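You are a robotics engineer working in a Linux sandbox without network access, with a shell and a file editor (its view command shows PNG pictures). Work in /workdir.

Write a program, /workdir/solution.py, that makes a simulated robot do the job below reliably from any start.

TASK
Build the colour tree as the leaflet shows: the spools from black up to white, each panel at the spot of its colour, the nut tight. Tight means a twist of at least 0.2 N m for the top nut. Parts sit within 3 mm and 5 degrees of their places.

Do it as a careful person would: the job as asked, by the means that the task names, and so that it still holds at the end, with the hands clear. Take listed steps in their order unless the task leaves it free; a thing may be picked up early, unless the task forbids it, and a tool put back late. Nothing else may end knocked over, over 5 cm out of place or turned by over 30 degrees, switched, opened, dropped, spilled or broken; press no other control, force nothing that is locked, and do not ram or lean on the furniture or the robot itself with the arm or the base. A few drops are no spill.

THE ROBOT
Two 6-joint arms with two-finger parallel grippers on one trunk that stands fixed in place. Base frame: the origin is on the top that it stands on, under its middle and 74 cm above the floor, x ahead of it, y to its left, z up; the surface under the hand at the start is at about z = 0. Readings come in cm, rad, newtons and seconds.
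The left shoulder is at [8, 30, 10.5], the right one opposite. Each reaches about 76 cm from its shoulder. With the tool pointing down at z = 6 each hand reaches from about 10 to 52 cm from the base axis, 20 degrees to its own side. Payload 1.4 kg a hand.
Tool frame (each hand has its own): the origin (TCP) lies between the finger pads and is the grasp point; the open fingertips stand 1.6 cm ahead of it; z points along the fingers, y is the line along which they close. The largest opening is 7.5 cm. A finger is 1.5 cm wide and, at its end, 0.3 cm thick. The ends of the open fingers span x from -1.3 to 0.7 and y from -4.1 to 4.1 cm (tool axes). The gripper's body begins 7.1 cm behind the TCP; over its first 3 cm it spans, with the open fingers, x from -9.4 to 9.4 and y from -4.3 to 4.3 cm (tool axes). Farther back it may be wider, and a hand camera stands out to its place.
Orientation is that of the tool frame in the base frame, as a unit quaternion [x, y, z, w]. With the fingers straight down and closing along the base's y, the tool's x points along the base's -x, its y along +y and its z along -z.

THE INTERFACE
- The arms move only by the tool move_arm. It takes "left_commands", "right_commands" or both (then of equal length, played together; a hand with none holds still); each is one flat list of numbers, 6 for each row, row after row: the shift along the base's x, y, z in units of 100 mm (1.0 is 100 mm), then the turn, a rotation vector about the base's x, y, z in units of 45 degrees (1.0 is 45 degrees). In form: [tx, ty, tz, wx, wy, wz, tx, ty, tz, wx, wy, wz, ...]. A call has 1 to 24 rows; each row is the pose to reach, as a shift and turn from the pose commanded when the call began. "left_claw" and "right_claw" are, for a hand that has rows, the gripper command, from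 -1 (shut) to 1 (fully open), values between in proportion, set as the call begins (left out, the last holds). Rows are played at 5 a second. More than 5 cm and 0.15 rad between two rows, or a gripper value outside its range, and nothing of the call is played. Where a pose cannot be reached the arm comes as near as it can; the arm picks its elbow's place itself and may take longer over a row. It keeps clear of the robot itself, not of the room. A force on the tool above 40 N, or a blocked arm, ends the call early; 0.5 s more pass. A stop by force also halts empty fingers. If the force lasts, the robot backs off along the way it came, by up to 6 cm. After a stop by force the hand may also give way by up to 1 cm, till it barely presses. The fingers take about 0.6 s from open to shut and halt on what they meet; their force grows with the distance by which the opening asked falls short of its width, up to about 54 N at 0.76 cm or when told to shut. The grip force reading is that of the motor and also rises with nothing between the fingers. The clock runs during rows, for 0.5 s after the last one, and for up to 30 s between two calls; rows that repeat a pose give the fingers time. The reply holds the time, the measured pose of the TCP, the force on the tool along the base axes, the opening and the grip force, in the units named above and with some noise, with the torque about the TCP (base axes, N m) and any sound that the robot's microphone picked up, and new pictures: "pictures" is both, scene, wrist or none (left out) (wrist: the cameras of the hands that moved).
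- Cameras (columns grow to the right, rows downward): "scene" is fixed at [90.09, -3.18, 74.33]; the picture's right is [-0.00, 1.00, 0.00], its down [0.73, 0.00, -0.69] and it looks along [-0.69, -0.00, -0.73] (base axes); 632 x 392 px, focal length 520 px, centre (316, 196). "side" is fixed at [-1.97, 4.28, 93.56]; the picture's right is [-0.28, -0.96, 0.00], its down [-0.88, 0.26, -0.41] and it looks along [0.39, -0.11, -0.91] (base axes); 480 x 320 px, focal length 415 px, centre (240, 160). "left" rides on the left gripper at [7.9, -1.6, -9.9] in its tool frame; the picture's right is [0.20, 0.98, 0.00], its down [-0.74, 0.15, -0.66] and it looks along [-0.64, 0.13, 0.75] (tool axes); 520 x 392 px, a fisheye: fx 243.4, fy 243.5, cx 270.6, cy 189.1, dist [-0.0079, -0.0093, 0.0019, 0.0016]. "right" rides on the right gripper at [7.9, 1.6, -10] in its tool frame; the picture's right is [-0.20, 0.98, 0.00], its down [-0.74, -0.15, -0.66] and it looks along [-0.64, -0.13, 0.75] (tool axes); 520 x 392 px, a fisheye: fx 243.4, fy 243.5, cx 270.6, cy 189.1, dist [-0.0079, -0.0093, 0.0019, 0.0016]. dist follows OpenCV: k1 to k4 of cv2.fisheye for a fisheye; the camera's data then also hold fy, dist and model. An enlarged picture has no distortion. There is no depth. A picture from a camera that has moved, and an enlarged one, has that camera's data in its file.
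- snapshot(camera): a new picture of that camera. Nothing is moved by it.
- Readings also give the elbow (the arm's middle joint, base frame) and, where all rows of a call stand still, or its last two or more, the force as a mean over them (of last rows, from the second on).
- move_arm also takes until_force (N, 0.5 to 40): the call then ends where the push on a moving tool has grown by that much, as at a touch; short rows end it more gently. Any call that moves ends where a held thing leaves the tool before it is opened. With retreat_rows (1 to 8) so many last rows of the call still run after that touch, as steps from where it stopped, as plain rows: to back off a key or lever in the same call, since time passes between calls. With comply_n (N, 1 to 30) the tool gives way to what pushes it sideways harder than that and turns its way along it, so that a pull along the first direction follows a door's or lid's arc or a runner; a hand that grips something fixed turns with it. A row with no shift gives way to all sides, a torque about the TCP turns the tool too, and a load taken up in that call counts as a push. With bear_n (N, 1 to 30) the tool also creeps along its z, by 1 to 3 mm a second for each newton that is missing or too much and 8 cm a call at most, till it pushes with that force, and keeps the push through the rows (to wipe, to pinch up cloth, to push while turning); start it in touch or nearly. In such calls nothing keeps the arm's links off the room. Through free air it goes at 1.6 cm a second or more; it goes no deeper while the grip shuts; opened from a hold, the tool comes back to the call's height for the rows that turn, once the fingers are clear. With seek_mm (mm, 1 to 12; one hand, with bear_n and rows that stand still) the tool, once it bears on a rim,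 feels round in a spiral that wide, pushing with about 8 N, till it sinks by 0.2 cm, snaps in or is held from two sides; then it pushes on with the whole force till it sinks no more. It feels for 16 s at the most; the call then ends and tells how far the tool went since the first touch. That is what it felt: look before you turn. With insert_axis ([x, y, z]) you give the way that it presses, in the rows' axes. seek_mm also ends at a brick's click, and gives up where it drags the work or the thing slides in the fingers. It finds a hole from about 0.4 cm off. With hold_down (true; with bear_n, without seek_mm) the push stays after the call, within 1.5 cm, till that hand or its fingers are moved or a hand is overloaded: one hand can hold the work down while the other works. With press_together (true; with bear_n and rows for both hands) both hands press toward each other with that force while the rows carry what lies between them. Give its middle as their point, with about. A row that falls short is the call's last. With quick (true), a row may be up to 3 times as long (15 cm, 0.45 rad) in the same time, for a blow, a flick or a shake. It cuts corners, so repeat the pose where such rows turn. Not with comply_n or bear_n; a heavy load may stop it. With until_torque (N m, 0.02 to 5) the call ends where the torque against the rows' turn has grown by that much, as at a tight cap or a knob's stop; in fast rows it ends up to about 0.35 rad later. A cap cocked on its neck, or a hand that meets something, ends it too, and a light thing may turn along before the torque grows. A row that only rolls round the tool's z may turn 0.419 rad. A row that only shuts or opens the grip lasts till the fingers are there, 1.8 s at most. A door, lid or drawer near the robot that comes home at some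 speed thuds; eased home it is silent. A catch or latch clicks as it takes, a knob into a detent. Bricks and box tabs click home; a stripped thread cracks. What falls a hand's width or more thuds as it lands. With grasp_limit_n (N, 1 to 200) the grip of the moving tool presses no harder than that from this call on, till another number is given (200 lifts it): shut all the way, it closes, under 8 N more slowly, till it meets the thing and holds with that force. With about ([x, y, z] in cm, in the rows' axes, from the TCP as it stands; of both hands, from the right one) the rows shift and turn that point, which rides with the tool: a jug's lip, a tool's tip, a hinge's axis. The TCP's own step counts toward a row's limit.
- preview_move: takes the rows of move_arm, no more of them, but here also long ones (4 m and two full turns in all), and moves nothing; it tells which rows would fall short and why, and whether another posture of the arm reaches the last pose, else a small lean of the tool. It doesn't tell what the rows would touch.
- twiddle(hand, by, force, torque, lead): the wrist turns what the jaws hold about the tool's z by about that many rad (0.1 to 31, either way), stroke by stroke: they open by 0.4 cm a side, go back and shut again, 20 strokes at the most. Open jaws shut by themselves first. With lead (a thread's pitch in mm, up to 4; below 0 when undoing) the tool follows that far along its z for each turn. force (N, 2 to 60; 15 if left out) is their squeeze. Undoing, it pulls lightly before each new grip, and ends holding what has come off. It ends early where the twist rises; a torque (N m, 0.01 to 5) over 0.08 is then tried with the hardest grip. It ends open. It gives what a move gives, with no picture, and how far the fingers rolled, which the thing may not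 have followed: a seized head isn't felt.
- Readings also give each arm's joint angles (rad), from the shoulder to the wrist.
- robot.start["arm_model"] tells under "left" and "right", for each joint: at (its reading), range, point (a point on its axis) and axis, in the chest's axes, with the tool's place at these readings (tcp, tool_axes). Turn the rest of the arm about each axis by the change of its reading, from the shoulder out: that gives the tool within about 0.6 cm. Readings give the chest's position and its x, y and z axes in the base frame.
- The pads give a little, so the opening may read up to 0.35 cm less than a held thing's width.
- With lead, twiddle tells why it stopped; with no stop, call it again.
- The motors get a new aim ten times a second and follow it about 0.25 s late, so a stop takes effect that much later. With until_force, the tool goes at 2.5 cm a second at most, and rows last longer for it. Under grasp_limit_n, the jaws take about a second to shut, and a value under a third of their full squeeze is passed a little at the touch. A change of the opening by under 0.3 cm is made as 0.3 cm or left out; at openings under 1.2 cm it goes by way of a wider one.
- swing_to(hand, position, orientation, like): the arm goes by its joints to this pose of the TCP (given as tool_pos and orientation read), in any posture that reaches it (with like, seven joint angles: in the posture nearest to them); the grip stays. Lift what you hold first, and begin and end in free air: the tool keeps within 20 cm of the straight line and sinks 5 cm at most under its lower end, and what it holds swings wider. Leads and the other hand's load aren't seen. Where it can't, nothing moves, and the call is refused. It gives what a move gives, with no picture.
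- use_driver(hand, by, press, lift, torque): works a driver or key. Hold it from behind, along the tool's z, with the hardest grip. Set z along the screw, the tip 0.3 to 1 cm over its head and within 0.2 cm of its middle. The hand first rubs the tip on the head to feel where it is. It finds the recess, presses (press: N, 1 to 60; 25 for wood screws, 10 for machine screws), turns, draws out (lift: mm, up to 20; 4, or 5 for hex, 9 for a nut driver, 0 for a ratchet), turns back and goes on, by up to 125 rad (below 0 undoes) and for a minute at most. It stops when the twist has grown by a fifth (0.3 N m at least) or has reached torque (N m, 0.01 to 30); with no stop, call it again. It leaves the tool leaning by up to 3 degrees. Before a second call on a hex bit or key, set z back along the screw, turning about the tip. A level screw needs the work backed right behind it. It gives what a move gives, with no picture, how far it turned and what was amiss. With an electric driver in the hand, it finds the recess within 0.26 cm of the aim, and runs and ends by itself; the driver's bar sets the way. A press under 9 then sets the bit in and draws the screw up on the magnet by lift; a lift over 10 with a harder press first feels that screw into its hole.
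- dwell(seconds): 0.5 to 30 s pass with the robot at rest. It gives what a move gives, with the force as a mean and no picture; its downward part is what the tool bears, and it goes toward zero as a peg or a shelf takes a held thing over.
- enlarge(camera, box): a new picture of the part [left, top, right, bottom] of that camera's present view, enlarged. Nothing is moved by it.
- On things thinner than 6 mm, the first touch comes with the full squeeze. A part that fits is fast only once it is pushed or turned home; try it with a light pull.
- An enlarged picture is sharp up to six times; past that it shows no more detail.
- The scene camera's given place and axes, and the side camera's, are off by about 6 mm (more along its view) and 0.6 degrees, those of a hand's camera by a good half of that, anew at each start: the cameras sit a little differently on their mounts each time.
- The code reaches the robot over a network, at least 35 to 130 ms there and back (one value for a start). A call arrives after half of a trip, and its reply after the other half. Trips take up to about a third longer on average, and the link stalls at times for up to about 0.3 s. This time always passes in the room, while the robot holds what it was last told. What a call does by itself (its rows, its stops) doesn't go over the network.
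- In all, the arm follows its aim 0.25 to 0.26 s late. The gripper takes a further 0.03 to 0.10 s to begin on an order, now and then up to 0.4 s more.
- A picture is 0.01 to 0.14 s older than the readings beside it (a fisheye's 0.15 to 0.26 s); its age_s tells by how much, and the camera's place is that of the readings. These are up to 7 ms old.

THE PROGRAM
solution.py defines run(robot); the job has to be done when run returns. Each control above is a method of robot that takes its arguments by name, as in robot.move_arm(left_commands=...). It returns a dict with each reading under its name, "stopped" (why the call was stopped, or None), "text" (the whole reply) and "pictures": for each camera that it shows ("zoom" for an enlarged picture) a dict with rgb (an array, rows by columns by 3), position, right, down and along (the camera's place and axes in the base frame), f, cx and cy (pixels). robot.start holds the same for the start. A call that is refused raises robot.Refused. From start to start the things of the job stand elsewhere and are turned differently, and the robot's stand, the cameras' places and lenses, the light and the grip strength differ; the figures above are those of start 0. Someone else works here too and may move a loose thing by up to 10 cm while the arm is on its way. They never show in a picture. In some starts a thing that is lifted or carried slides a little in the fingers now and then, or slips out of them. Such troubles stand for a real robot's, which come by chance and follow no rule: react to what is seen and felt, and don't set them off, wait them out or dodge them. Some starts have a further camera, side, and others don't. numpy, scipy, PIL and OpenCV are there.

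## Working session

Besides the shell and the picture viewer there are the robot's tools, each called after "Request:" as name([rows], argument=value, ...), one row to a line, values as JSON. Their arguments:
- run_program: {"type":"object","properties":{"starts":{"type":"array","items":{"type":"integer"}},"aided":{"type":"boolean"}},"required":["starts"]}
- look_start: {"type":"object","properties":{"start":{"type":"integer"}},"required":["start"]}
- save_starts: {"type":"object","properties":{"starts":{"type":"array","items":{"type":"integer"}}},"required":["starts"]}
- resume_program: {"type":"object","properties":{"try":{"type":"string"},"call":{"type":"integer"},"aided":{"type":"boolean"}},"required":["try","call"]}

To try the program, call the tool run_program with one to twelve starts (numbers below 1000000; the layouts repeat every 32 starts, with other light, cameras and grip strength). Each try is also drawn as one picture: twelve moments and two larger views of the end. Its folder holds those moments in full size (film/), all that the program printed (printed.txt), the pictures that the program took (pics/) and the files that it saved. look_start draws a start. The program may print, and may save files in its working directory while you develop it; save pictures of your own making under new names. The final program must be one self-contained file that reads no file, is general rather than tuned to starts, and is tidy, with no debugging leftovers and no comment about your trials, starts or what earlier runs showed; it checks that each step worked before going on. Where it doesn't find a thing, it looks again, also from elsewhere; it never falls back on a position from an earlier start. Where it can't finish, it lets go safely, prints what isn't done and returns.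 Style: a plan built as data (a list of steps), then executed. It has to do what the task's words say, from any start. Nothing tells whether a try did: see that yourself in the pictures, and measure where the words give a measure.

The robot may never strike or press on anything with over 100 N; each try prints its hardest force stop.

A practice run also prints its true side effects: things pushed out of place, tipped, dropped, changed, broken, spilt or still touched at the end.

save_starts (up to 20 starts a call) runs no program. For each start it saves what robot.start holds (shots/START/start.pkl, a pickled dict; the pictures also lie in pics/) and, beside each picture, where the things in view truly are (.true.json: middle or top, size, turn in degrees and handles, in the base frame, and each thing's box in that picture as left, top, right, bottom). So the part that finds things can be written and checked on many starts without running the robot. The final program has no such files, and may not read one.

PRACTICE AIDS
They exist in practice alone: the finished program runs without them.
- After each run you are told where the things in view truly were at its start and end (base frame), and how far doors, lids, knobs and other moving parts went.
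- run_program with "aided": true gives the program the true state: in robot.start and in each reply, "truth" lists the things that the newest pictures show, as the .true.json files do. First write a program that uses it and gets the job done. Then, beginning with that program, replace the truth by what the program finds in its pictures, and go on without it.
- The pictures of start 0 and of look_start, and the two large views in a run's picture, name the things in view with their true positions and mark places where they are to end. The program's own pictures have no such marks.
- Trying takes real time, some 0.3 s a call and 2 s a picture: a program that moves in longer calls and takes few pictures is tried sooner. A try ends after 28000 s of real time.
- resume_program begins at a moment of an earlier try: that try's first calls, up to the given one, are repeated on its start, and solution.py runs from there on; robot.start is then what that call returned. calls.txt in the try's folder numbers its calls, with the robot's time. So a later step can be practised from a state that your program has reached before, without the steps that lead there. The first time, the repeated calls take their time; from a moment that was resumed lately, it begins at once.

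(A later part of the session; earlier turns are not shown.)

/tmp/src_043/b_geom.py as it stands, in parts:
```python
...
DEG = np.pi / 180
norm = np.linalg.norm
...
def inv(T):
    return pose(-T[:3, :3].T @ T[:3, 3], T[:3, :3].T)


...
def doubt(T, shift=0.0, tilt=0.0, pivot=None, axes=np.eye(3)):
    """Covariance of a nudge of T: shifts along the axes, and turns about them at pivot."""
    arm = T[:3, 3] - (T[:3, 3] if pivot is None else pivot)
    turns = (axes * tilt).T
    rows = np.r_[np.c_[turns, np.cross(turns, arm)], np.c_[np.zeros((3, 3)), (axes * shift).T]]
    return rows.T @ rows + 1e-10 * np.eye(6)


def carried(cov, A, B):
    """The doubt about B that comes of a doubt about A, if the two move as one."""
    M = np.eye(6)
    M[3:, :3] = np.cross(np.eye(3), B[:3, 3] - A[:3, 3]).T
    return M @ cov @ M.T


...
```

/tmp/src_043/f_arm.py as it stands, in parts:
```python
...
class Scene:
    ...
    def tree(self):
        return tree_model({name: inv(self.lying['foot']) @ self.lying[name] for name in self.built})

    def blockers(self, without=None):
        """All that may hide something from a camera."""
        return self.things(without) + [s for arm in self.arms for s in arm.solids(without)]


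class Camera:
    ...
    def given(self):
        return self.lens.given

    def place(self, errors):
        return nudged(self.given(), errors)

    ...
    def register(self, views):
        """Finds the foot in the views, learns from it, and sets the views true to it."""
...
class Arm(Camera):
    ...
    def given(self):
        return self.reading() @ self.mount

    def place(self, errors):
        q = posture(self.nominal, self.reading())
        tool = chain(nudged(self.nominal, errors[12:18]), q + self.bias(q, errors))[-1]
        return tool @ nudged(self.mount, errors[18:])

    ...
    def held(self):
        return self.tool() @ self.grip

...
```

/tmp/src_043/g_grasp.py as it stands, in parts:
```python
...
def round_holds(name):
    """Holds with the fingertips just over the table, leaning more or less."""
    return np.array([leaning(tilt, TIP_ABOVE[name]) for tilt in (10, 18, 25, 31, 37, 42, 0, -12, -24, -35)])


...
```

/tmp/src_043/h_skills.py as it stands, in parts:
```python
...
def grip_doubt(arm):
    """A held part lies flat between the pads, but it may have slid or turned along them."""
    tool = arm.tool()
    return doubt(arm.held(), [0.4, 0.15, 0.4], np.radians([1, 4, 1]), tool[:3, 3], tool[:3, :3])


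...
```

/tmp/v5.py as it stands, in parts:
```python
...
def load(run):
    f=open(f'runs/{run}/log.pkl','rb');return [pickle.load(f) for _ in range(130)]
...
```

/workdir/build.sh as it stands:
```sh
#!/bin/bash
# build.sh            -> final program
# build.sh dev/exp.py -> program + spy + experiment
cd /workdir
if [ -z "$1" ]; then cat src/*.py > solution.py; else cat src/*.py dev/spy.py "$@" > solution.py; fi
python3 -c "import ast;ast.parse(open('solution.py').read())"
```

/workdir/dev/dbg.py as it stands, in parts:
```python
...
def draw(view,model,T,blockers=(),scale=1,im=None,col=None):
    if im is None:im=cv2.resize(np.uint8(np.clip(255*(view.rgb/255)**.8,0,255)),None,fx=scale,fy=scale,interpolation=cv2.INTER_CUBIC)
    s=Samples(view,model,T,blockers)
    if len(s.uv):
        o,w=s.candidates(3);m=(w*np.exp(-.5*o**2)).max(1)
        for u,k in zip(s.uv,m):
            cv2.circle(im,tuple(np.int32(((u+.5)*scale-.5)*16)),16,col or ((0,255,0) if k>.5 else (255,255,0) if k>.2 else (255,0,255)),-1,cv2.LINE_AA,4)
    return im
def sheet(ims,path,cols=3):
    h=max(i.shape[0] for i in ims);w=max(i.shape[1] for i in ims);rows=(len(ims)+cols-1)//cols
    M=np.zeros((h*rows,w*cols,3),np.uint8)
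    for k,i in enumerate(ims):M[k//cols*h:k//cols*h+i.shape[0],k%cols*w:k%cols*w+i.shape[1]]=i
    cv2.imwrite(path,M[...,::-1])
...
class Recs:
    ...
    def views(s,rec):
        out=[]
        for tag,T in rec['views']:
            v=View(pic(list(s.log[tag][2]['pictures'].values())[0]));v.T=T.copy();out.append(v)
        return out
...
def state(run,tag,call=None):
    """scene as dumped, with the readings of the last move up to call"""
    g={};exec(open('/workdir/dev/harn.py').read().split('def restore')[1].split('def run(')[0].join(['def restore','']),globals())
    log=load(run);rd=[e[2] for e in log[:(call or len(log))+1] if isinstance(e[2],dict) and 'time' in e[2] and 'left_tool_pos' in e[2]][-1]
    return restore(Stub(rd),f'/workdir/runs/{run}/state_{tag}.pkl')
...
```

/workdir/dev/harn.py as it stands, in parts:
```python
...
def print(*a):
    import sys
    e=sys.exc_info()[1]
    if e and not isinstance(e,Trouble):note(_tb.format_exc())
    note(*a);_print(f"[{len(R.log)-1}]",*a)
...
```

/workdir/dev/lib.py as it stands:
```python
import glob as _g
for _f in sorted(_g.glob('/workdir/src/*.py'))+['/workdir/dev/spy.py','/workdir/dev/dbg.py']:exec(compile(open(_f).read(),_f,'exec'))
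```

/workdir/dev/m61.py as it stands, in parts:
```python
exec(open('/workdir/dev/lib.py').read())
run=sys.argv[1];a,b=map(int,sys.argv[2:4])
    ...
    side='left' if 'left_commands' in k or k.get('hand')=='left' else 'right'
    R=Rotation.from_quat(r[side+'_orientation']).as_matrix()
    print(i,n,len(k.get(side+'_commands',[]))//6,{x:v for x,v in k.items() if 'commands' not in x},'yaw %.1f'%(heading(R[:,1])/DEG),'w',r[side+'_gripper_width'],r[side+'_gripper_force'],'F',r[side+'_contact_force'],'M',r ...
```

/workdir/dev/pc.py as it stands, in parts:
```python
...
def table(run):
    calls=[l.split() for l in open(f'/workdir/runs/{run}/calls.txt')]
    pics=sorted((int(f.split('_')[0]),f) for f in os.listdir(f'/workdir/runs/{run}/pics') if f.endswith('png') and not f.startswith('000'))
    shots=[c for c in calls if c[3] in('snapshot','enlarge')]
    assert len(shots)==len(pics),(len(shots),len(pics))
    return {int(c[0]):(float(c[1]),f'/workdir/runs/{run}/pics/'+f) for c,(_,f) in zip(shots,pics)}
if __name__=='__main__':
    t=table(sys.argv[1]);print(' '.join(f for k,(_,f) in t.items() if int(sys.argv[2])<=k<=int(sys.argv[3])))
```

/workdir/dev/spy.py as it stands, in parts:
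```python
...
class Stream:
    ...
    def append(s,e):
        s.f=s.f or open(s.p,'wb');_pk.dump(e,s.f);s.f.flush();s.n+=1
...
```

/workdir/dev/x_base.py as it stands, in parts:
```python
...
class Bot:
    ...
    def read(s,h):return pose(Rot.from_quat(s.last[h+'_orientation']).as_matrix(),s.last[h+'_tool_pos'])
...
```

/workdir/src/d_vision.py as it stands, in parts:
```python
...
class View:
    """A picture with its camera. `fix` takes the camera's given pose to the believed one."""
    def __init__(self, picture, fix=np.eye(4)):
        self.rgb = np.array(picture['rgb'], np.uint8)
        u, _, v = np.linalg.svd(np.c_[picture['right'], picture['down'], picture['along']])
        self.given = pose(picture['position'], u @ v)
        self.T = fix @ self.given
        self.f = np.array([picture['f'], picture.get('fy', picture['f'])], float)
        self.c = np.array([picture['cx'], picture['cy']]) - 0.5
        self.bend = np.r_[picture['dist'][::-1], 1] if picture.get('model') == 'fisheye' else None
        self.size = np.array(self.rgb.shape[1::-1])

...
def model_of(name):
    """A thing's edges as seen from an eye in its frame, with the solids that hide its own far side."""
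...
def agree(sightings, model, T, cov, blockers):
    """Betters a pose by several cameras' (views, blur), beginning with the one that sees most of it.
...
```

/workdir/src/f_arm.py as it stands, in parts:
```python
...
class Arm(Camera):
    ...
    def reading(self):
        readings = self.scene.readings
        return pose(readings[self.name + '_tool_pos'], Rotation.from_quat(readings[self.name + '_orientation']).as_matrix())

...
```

```bash
cd /workdir; export OMP_NUM_THREADS=1 OPENBLAS_NUM_THREADS=1; cat > dev/m65.py <<'E'
exec(open('/workdir/dev/lib.py').read())
sys.path.insert(0,'/workdir/dev');from pc import table
def picture(f):
    j=json.load(open(f[:-3]+'json'));j['rgb']=cv2.imread(f)[...,::-1].copy();return j
def groups(run,a,b,cam):
    out=[];eye=None
    for k,(s,f) in table(run).items():
        if not a<=k<=b:continue
        p=picture(f)
        if f.endswith(cam+'.png'):out.append((k,[p]));eye=p['position']
        elif eye is not None and norm(np.subtract(p['position'],eye))<.2:out[-1][1].append(p)
    return out
def stand_at(arm,p):
    T=View(p).given@inv(arm.mount);arm.scene.readings=dict(arm.scene.readings,**{arm.name+'_tool_pos':T[:3,3],arm.name+'_orientation':Rotation.from_matrix(T[:3,:3]).as_quat(),arm.name+'_gripper_width':arm.span or 5})
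if __name__=='__main__':
    sc=state('046_start25','6',283);arm=sc.arms[1];name='white';arm.span=2.7;foot=sc.lying['foot']
    G=groups('044_start25',int(sys.argv[1]),int(sys.argv[2]),'right');ims=[]
    sc.lying.pop(name);arm.load=name
    for k,ps in G:
        if len(ps)<4:continue
        stand_at(arm,ps[0]);views=[View(p,arm.place(arm.errors)@inv(arm.given())) for p in ps]
        if arm.grip is None or not ims:
            tool=arm.tool();hs=round_holds(name);h=hs[np.argmin([abs(h[2,2]-tool[2,2]) for h in hs])];arm.grip=inv(h)
        T=arm.held();cov=grip_doubt(arm)+arm.doubt(T)
        anchor=arm.register(views)
        if not anchor:print(k,'no anchor');continue
        depth=np.r_[0,0,0,0.004*(T[:3,3]-views[0].eye)]
        f=agree([(views,carried(anchor.cov,foot,T)+doubt(T,0.02,0.1*DEG)+np.outer(depth,depth))],model_of(name),T,cov,sc.blockers(name))
        arm.grip=inv(arm.tool())@f.T
        print(k,'foot %.2f/%d part %.2f/%d'%(anchor.support,anchor.count,f.support,f.count),'rel',f.T[:3,3]-foot[:3,3],'tilt',f.T[:2,2]/DEG,'sd',np.sqrt(np.diag(f.cov))[3:],'tcp',arm.tool()[:3,3]-foot[:3,3],'grip',arm.grip[:3,3])
        ims.append(draw(views[1],sc.tree(),foot,sc.blockers('foot')));ims.append(draw(views[2],model_of(name),f.T,sc.blockers(name)))
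    sheet([cv2.resize(i,None,fx=.7,fy=.7,interpolation=cv2.INTER_AREA) for i in ims[:16]],'/workdir/pics/b25.png',4)
E
python3 dev/m65.py 276 385; python3 dev/m65.py 470 690
```

```text
279 foot 0.78/392 part 0.55/249 rel [-0.27 -0.34 18.17] tilt [-0.26  0.1 ] sd [0.05 0.04 0.03] tcp [-0.63 -0.74 19.8 ] grip [0.7  0.02 1.57]
287 foot 0.79/394 part 0.45/265 rel [ 0.04 -0.02 16.63] tilt [ 0.05 -0.51] sd [0.05 0.04 0.03] tcp [-0.14 -0.26 18.21] grip [0.91 0.04 1.33]
294 foot 0.75/398 part 0.46/267 rel [ 0.63  0.22 16.69] tilt [-3.1  -2.84] sd [0.05 0.04 0.02] tcp [ 0.05 -0.24 18.31] grip [ 0.71 -0.07  1.63]
307 foot 0.79/380 part 0.51/271 rel [ 0.5   0.22 16.55] tilt [-3.13 -0.79] sd [0.05 0.04 0.03] tcp [ 0.01 -0.16 18.12] grip [ 0.7  -0.05  1.54]
316 foot 0.78/397 part 0.40/266 rel [-0.11 -0.08 16.68] tilt [0.69 1.32] sd [0.05 0.04 0.03] tcp [-0.11 -0.4  18.24] grip [0.91 0.25 1.28]
321 foot 0.81/372 part 0.46/268 rel [ 0.24 -0.25 16.57] tilt [-0.73  0.17] sd [0.05 0.04 0.03] tcp [ 0.09 -0.52 18.12] grip [0.9 0.1 1.3]
332 foot 0.81/392 part 0.44/270 rel [-0.32 -0.31 16.66] tilt [1.75 0.83] sd [0.05 0.04 0.03] tcp [-0.42 -0.49 18.22] grip [0.93 0.02 1.27]
338 foot 0.79/390 part 0.51/257 rel [-0.15  0.11 16.62] tilt [ 0.23 -0.66] sd [0.05 0.04 0.02] tcp [-0.28 -0.17 18.19] grip [0.93 0.08 1.29]
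353 foot 0.80/387 part 0.48/267 rel [ 0.29 -0.08 16.56] tilt [1.12 0.1 ] sd [0.05 0.04 0.03] tcp [ 0.17 -0.31 18.1 ] grip [0.91 0.06 1.26]
361 foot 0.77/406 part 0.42/259 rel [ 0.33  0.13 16.71] tilt [-2.79 -3.91] sd [0.05 0.04 0.02] tcp [ 0.23  0.03 18.19] grip [ 1.   -0.03  1.1 ]
366 foot 0.76/395 part 0.47/269 rel [ 0.21  0.12 16.66] tilt [-0.46 -2.09] sd [0.05 0.04 0.02] tcp [ 0.14  0.04 18.11] grip [ 1.   -0.02  1.06]
379 foot 0.80/382 part 0.51/210 rel [-0.37  0.38 16.53] tilt [-0.28 -2.16] sd [0.05 0.04 0.03] tcp [-0.36  0.24 18.03] grip [1.03 0.08 1.08]
472 foot 0.77/368 part 0.50/127 rel [ 0.62  0.63 17.64] tilt [-1.35 -0.57] sd [0.06 0.03 0.03] tcp [ 0.01  0.25 19.26] grip [ 0.62 -0.03  1.65]
483 foot 0.77/406 part 0.57/184 rel [ 0.5   0.28 16.54] tilt [-1.72 -1.03] sd [0.06 0.03 0.02] tcp [-0.04 -0.01 18.12] grip [ 0.73 -0.07  1.52]
491 foot 0.80/399 part 0.47/184 rel [-0.05 -0.   16.53] tilt [-1.17 -0.52] sd [0.06 0.03 0.03] tcp [-0.02 -0.08 18.  ] grip [1.03 0.09 1.05]
501 foot 0.77/407 part 0.54/160 rel [ 0.11  0.25 16.72] tilt [-0.58 -1.35] sd [0.06 0.03 0.02] tcp [ 0.07  0.16 18.16] grip [0.98 0.06 1.06]
515 foot 0.77/404 part 0.54/186 rel [ 0.1   0.05 16.63] tilt [-0.37 -0.89] sd [0.06 0.03 0.02] tcp [ 0.05 -0.09 18.16] grip [1.03 0.09 1.14]
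529 foot 0.79/387 part 0.55/190 rel [-0.05 -0.01 16.58] tilt [ 0.31 -0.47] sd [0.06 0.03 0.03] tcp [-0.16 -0.12 18.1 ] grip [1.   0.03 1.15]
544 foot 0.79/384 part 0.51/126 rel [ 0.17  0.05 16.48] tilt [2.19 0.48] sd [0.06 0.03 0.03] tcp [ 0.16 -0.11 18.02] grip [1.03 0.15 1.15]
553 foot 0.76/406 part 0.50/185 rel [ 0.31  0.14 16.67] tilt [-1.61 -2.14] sd [0.06 0.03 0.02] tcp [ 0.26 -0.05 18.17] grip [1.01 0.12 1.12]
567 foot 0.77/408 part 0.54/173 rel [-0.16  0.09 16.73] tilt [-1.54 -1.04] sd [0.06 0.03 0.02] tcp [-0.29  0.03 18.22] grip [ 1.01 -0.03  1.11]
581 foot 0.77/404 part 0.58/126 rel [-0.03 -0.06 16.64] tilt [ 0.31 -0.09] sd [0.06 0.03 0.03] tcp [-0.08 -0.24 18.16] grip [1.01 0.12 1.15]
595 foot 0.76/409 part 0.60/119 rel [ 0.14  0.26 16.75] tilt [ 0.74 -0.83] sd [0.06 0.03 0.03] tcp [-0.01  0.12 18.24] grip [0.97 0.02 1.15]
603 foot 0.79/411 part 0.55/172 rel [-0.01  0.13 16.55] tilt [-0.28 -0.42] sd [0.06 0.03 0.02] tcp [-0.07  0.03 18.04] grip [1.   0.04 1.1 ]
616 foot 0.78/411 part 0.60/123 rel [-0.16 -0.09 16.69] tilt [0.05 0.01] sd [0.06 0.03 0.03] tcp [-0.23 -0.2  18.18] grip [1.   0.05 1.11]
629 foot 0.74/409 part 0.56/123 rel [ 0.22  0.16 16.57] tilt [1.8  0.76] sd [0.06 0.03 0.03] tcp [ 0.17 -0.06 18.08] grip [0.97 0.15 1.16]
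640 foot 0.75/419 part 0.53/136 rel [ 0.24  0.01 16.73] tilt [ 0.81 -0.64] sd [0.06 0.03 0.03] tcp [ 0.19 -0.17 18.23] grip [0.99 0.12 1.15]
652 foot 0.79/400 part 0.45/203 rel [ 0.37 -0.03 16.49] tilt [1.86 0.17] sd [0.06 0.03 0.03] tcp [ 0.34 -0.18 18.01] grip [0.98 0.11 1.17]
668 foot 0.79/399 part 0.57/129 rel [-0.17 -0.07 16.61] tilt [ 0.69 -0.28] sd [0.06 0.03 0.03] tcp [-0.24 -0.15 18.1 ] grip [1.   0.02 1.11]
677 foot 0.79/395 part 0.57/115 rel [-0.39  0.05 16.56] tilt [-0.9  -0.35] sd [0.06 0.03 0.03] tcp [-0.48 -0.01 18.07] grip [1.03 0.01 1.1 ]
```

View /workdir/pics/b25.png

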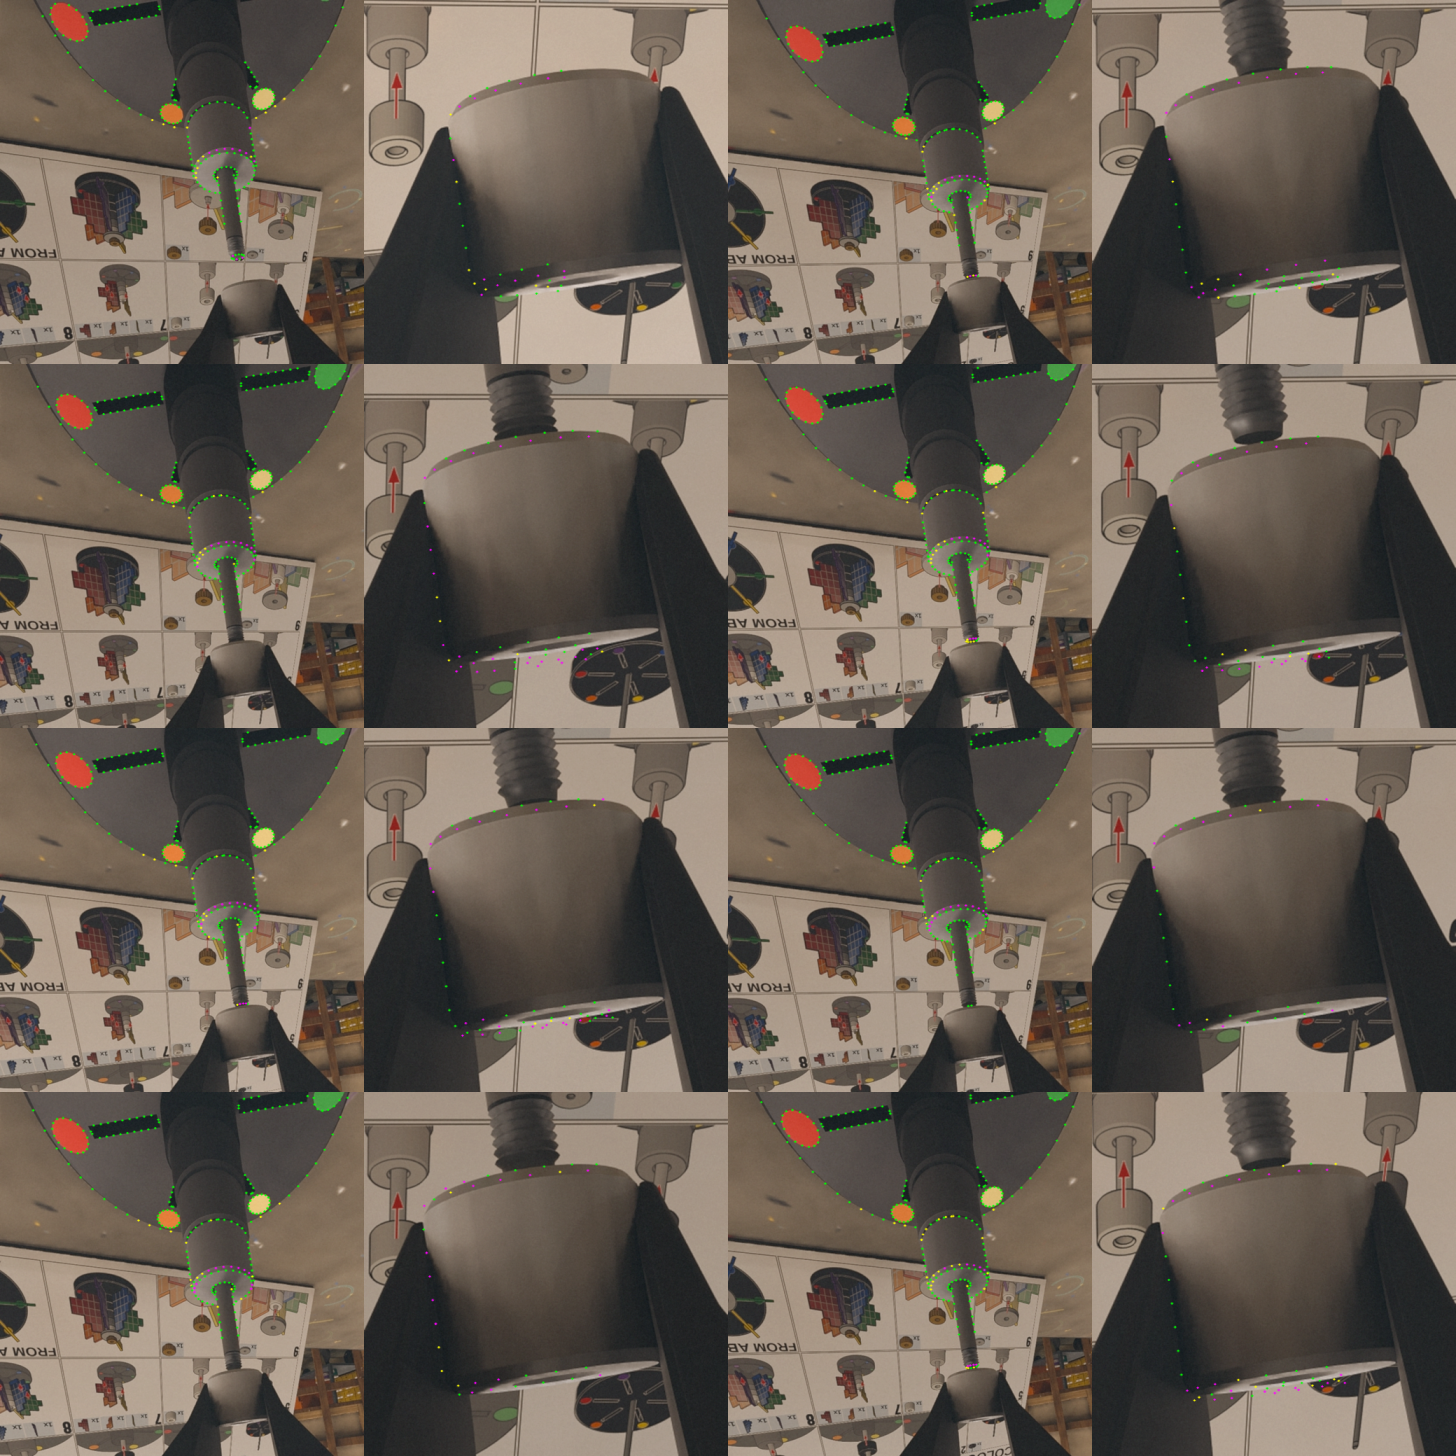

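```bash
cd /workdir; export OMP_NUM_THREADS=1 OPENBLAS_NUM_THREADS=1; sed -i "s/    sc.lying.pop(name);arm.load=name/    sc.lying.pop(name);arm.load=name;sc.arms[0].solids=lambda *a:[]/" dev/m65.py; python3 dev/m65.py 470 690; python3 dev/m65.py 276 385
```

```text
472 foot 0.77/368 part 0.47/256 rel [-0.03  0.38 17.79] tilt [ 0.9  -0.14] sd [0.06 0.03 0.03] tcp [ 0.01  0.25 19.26] grip [1.   0.12 1.07]
483 foot 0.77/410 part 0.51/191 rel [ 0.02  0.13 16.63] tilt [-0.24 -1.27] sd [0.05 0.03 0.03] tcp [-0.04 -0.01 18.11] grip [0.99 0.07 1.11]
491 foot 0.80/399 part 0.50/266 rel [ 0.03  0.02 16.46] tilt [1.3  0.83] sd [0.05 0.03 0.03] tcp [-0.02 -0.07 18.  ] grip [1.03 0.07 1.15]
501 foot 0.75/415 part 0.46/263 rel [ 0.14  0.24 16.73] tilt [-1.41 -1.87] sd [0.05 0.03 0.02] tcp [ 0.08  0.16 18.16] grip [0.97 0.03 1.06]
515 foot 0.77/404 part 0.50/264 rel [ 0.2   0.06 16.59] tilt [ 0.59 -1.09] sd [0.05 0.03 0.02] tcp [ 0.05 -0.09 18.16] grip [0.99 0.05 1.23]
529 foot 0.79/387 part 0.48/270 rel [-0.04 -0.   16.6 ] tilt [-0.29 -1.16] sd [0.05 0.03 0.03] tcp [-0.16 -0.12 18.1 ] grip [0.98 0.04 1.15]
544 foot 0.79/384 part 0.48/191 rel [ 0.14 -0.13 16.46] tilt [3.28 0.9 ] sd [0.06 0.03 0.03] tcp [ 0.17 -0.11 18.02] grip [1.13 0.   1.08]
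553 foot 0.76/402 part 0.45/263 rel [ 0.35  0.13 16.66] tilt [-1.29 -2.15] sd [0.05 0.03 0.02] tcp [ 0.26 -0.05 18.17] grip [1.   0.09 1.14]
567 foot 0.77/412 part 0.52/187 rel [-0.12  0.13 16.71] tilt [-0.76 -1.38] sd [0.05 0.03 0.03] tcp [-0.29  0.03 18.22] grip [ 0.99 -0.02  1.16]
581 foot 0.77/404 part 0.47/189 rel [-0.04 -0.27 16.61] tilt [1.87 0.04] sd [0.05 0.03 0.03] tcp [-0.08 -0.24 18.16] grip [ 1.12 -0.05  1.07]
595 foot 0.76/409 part 0.52/197 rel [ 0.13  0.27 16.78] tilt [-0.26 -1.85] sd [0.05 0.03 0.03] tcp [-0.01  0.12 18.24] grip [0.95 0.03 1.13]
603 foot 0.79/411 part 0.52/271 rel [ 0.02  0.15 16.55] tilt [-0.06 -1.04] sd [0.05 0.03 0.02] tcp [-0.07  0.03 18.04] grip [0.98 0.05 1.13]
616 foot 0.78/411 part 0.46/264 rel [-0.1  -0.07 16.7 ] tilt [-0.15 -1.15] sd [0.05 0.03 0.02] tcp [-0.23 -0.19 18.17] grip [0.95 0.04 1.15]
629 foot 0.74/409 part 0.43/269 rel [ 0.22  0.1  16.63] tilt [-0.21 -0.79] sd [0.05 0.03 0.02] tcp [ 0.17 -0.06 18.08] grip [0.95 0.1  1.09]
640 foot 0.75/419 part 0.43/188 rel [ 0.32  0.13 16.73] tilt [ 1.05 -0.51] sd [0.05 0.03 0.03] tcp [ 0.19 -0.17 18.23] grip [0.9  0.18 1.24]
652 foot 0.78/408 part 0.42/264 rel [ 0.4  -0.04 16.5 ] tilt [ 1.47 -0.19] sd [0.05 0.03 0.03] tcp [ 0.34 -0.18 18.01] grip [0.97 0.08 1.17]
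668 foot 0.79/399 part 0.52/192 rel [-0.14 -0.06 16.6 ] tilt [ 0.83 -0.24] sd [0.05 0.03 0.03] tcp [-0.24 -0.15 18.1 ] grip [0.99 0.02 1.13]
677 foot 0.79/395 part 0.47/267 rel [-0.3   0.08 16.55] tilt [-0.76 -1.53] sd [0.05 0.03 0.03] tcp [-0.48 -0.01 18.07] grip [ 0.97 -0.02  1.17]
279 foot 0.78/392 part 0.55/255 rel [-0.26 -0.34 18.17] tilt [-0.26  0.1 ] sd [0.05 0.04 0.03] tcp [-0.63 -0.74 19.8 ] grip [0.7  0.02 1.57]
287 foot 0.79/394 part 0.47/268 rel [ 0.11 -0.04 16.63] tilt [0.36 0.55] sd [0.05 0.04 0.03] tcp [-0.14 -0.26 18.21] grip [ 0.88 -0.02  1.35]
294 foot 0.75/398 part 0.44/189 rel [ 0.71  0.16 16.61] tilt [-0.    1.29] sd [0.05 0.04 0.03] tcp [ 0.05 -0.24 18.31] grip [ 0.77 -0.17  1.69]
307 foot 0.78/388 part 0.45/195 rel [ 0.69  0.26 16.42] tilt [0.76 4.13] sd [0.05 0.04 0.03] tcp [ 0.   -0.16 18.12] grip [ 0.68 -0.15  1.75]
316 foot 0.78/401 part 0.45/193 rel [ 0.56 -0.13 16.43] tilt [3.55 6.45] sd [0.05 0.04 0.03] tcp [-0.11 -0.4  18.24] grip [ 0.79 -0.26  1.77]
321 foot 0.81/372 part 0.45/195 rel [ 0.79  0.02 16.33] tilt [1.06 4.04] sd [0.05 0.04 0.03] tcp [ 0.09 -0.52 18.13] grip [ 0.67 -0.11  1.89]
332 foot 0.81/392 part 0.42/197 rel [ 0.13 -0.1  16.44] tilt [2.83 3.91] sd [0.05 0.04 0.03] tcp [-0.42 -0.49 18.22] grip [ 0.74 -0.15  1.75]
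338 foot 0.79/386 part 0.46/275 rel [ 0.17  0.31 16.53] tilt [-1.27 -1.97] sd [0.05 0.04 0.03] tcp [-0.28 -0.17 18.19] grip [ 0.75 -0.    1.62]
353 foot 0.81/375 part 0.51/275 rel [ 0.59  0.12 16.49] tilt [-1.32 -1.75] sd [0.05 0.04 0.03] tcp [ 0.16 -0.31 18.1 ] grip [ 0.71 -0.02  1.56]
361 foot 0.77/406 part 0.48/264 rel [ 0.48  0.27 16.65] tilt [-0.89 -2.26] sd [0.05 0.04 0.02] tcp [ 0.23  0.03 18.19] grip [ 0.9  -0.03  1.3 ]
366 foot 0.76/411 part 0.46/191 rel [ 0.37  0.21 16.61] tilt [ 0.97 -1.32] sd [0.05 0.04 0.03] tcp [ 0.14  0.04 18.12] grip [ 0.91 -0.07  1.22]
379 foot 0.79/394 part 0.51/192 rel [-0.33  0.41 16.51] tilt [ 0.91 -1.28] sd [0.05 0.04 0.03] tcp [-0.37  0.24 18.03] grip [1.02 0.07 1.14]
```

View /workdir/pics/b25.png

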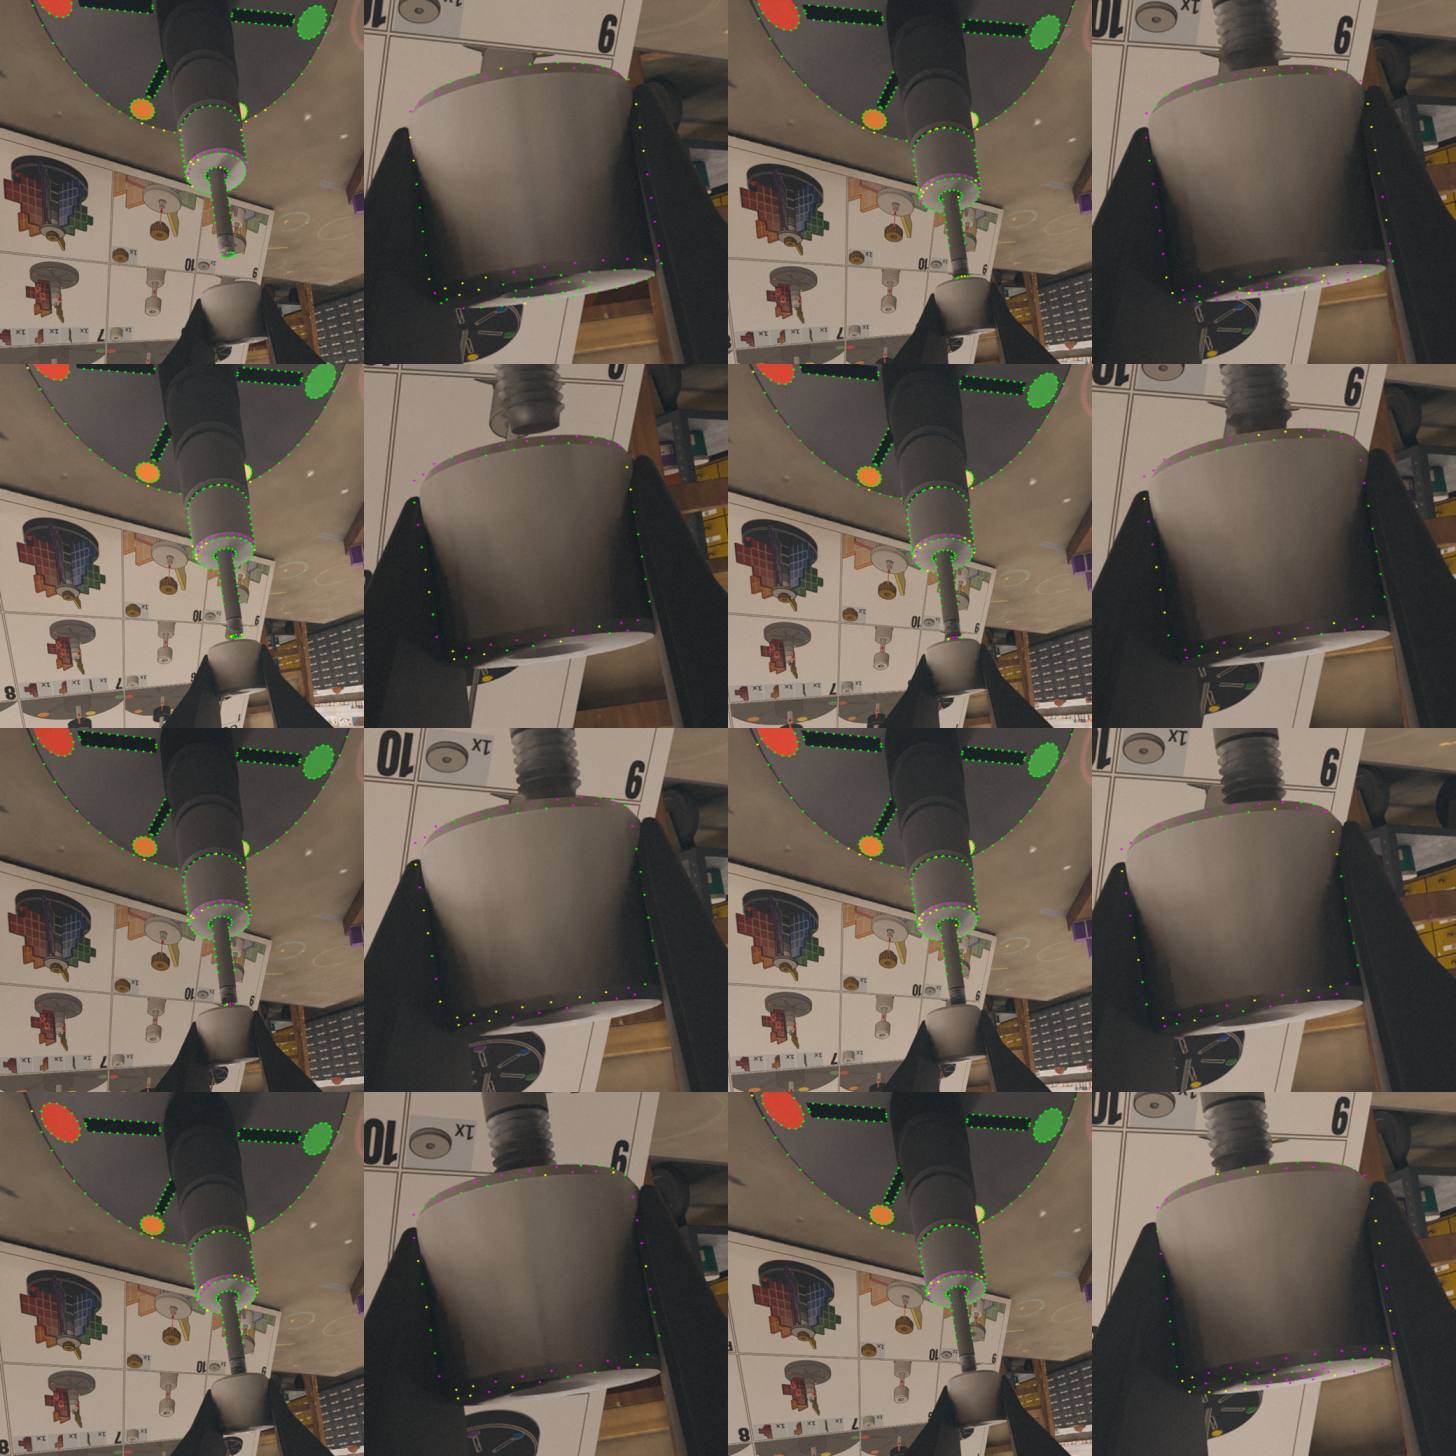

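```bash
cd /workdir && diff -rq src /tmp/src_043 && ./build.sh && md5sum solution.py dev/solution_043.py && wc -l src/*.py solution.py
```

```text
4587a5d8fa7834ba7be786c1279d02e1  solution.py
4587a5d8fa7834ba7be786c1279d02e1  dev/solution_043.py
    18 src/a_head.py
   289 src/b_geom.py
   144 src/c_kin.py
   347 src/d_vision.py
   203 src/e_find.py
   405 src/f_arm.py
   306 src/g_grasp.py
   476 src/h_skills.py
   135 src/i_survey.py
   172 src/j_plan.py
  2495 solution.py
  4990 total
```

```bash
cd /workdir && cat src/j_plan.py
```

```text
# ---------------------------------------------------------------- the steps

def raise_hands(scene):
    for arm in scene.arms:
        arm.rise()


def pick_up(scene, name):
    arm, hold = (choose_panel_pick if name in COLOURS else choose_round_pick)(scene, name)
    take(arm, name, hold)


def get_hold(scene, name):
    """Gets a part into a hand. One that is toppled or cramped is first brought into the open.
    The first means that there is room for is used; after repeated misses, the next one."""
    for _ in range(8):
        if scene.holder(name):
            return scene.holder(name)
        if name not in scene.lying:
            raise Trouble('it is not to be found')
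        upright = standing(scene.lying[name])
        means = [pick_up] + [drag_out] * (not upright) if name in COLOURS else [pick_up] * upright + [move_aside, drag_out]
        first = max(0, scene.misses[name] - 1) % len(means)
        for attempt in means[first:] + means[:first]:
            with contextlib.suppress(Cramped):
                attempt(scene, name)
                break
        else:
            break
    raise Trouble('no hand can reach it')


def fetch_round(scene, name):
    """Gets a turned part into a hand that can put it on the rod; from afar, by way of the table's middle."""
    for _ in range(4):
        arm = get_hold(scene, name)
        if rod_merit(arm, name, inv(arm.grip)).max() > 0:
            return arm
        places = free_places(scene, name)
        places = places[(pick_merit(arm, name, places[:, None] @ YAWS, inv(arm.grip)) > 0.8).any(1)][::2]
        if len(places):
            values = np.array([round_values(scene, name, T)[1].max() for T in places])
            set_down(arm, places[values >= values.max() - 0.15][:, None] @ YAWS)
        else:
            put_aside(arm)
    raise Trouble('no hand gets it to the rod')


def fetch_panel(scene, colour):
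    """Gets a panel into a hand that can put it in its slot, passing it from hand to hand as often as that needs."""
    arm = get_hold(scene, colour)
    for _ in range(5):
        if not by_edges(colour, inv(arm.grip)) and slot_merit(arm, colour, inv(arm.grip)) > 0:
            return arm
        arm = hand_over(arm)
        check_grip(arm)
    raise Trouble('no hand gets it to its slot')


def thread_on(scene, name):
    if not scene.placed(name):
        put_on_rod(fetch_round(scene, name))
    if not sits_well(scene, name):
        raise Trouble('it does not sit in its place')


def plug_in(scene, colour):
    if not scene.placed(colour):
        put_in_slot(fetch_panel(scene, colour))
    true_up(scene, colour)


def screw_on(scene, name):
    if not scene.placed(name):
        start_on_thread(fetch_round(scene, name))
    holds = shifted(round_holds(name), 0.35 * Z)
    merits = np.array([rod_merit(arm, name, holds).max(-1) for arm in scene.arms])
    side, k = np.unravel_index(merits.argmax(), merits.shape)
    scene.arms[1 - side].park()
    screw_down(scene.arms[side], holds[k])


def clear_hands(scene):
    for arm in scene.arms:
        arm.park()


Step = collections.namedtuple('Step', 'title action part', defaults=[None])
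PLAN = [Step('raise the hands', raise_hands),
        Step('find the parts', survey),
        *(Step(f'put the {name} spool on the rod', thread_on, name) for name in SPOOLS),
        *(Step(f'put the {colour} panel in its slot', plug_in, colour)
          for colour in ('yellow', 'orange', 'red', 'purple', 'blue', 'green')),
        Step('put the disc on the rod', thread_on, 'disc'),
        Step('screw the nut on tight', screw_on, 'nut'),
        *(Step(f'see that the {colour} panel still stands upright', plug_in, colour) for colour in COLOURS),
        Step('clear the hands', clear_hands)]
ATTEMPTS = 9
# What calls for another attempt: trouble at the table, or pictures that leave nothing to compute with.
SETBACKS = Trouble, ValueError, LookupError, ArithmeticError, cv2.error


# ---------------------------------------------------------------- carrying out the plan

def back_off(arm):
    """Gets a hand clear after trouble. It keeps its part only if that is still in the fingers and free to lift."""
    name = arm.load
    if name:
        balls = load_balls(name)
        caught = clearance(at(arm.held(), balls[:, :3]), 0, arm.scene.things()) < -0.3
        if gripping(arm) and not caught:
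            return arm.glide(shifted(arm.tool(), 2.5 * Z), keep=0)
        arm.scene.lying[name], arm.load = arm.held(), None
        arm.scene.fallen.add(name)
    arm.jaws(min(FULL_OPENING, arm.width() + 1.5))
    arm.withdraw()


def regain_footing(scene):
    """After trouble: backs the hands off, looks at the whole table anew, and at how a part lies in a hand."""
    for arm in sorted(scene.arms, key=lambda arm: bool(arm.load)):
        with contextlib.suppress(Trouble):
            back_off(arm)
    survey(scene)
    for arm in scene.arms:
        if arm.load:
            review_grip(arm)


def carry_out(scene, step):
    for attempt in range(ATTEMPTS):
        try:
            if attempt:
                regain_footing(scene)
            if step.part is None:
                step.action(scene)
            else:
                step.action(scene, step.part)
            return True
        except (*SETBACKS, scene.robot.Refused) as trouble:
            print(f'Trouble with "{step.title}": {trouble}')
    return False


def give_up(scene, steps):
    """Puts what the hands hold on the table, draws them back, and tells what is left undone."""
    for arm in scene.arms:
        with contextlib.suppress(*SETBACKS, scene.robot.Refused):
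            if arm.load:
                sides = [pose(R=ry(a * DEG)) for a in ((0, 90, 180, 270) if arm.load in COLOURS else (0,))]
                sides = np.array([shifted(T, -corners(arm.load, T)[:, 2].min() * Z) for T in sides])
                set_down(arm, free_places(scene, arm.load)[:, None, None] @ YAWS[:, None] @ sides)
            arm.park()
    print('Not done:', '; '.join(step.title for step in steps))


def next_step(scene, steps):
    """The first of the steps, unless it is for a panel that cannot be taken before its neighbours are gone."""
    panels = itertools.takewhile(lambda step: step.action is plug_in, steps)
    return next((step for step in panels if not hemmed_in(scene, step.part)), steps[0])


def run(robot):
    scene, steps = Scene(robot), list(PLAN)
    while steps:
        step = next_step(scene, steps)
        if not carry_out(scene, step):
            return give_up(scene, steps)
        steps.remove(step)
    print('The colour tree is built.')
```

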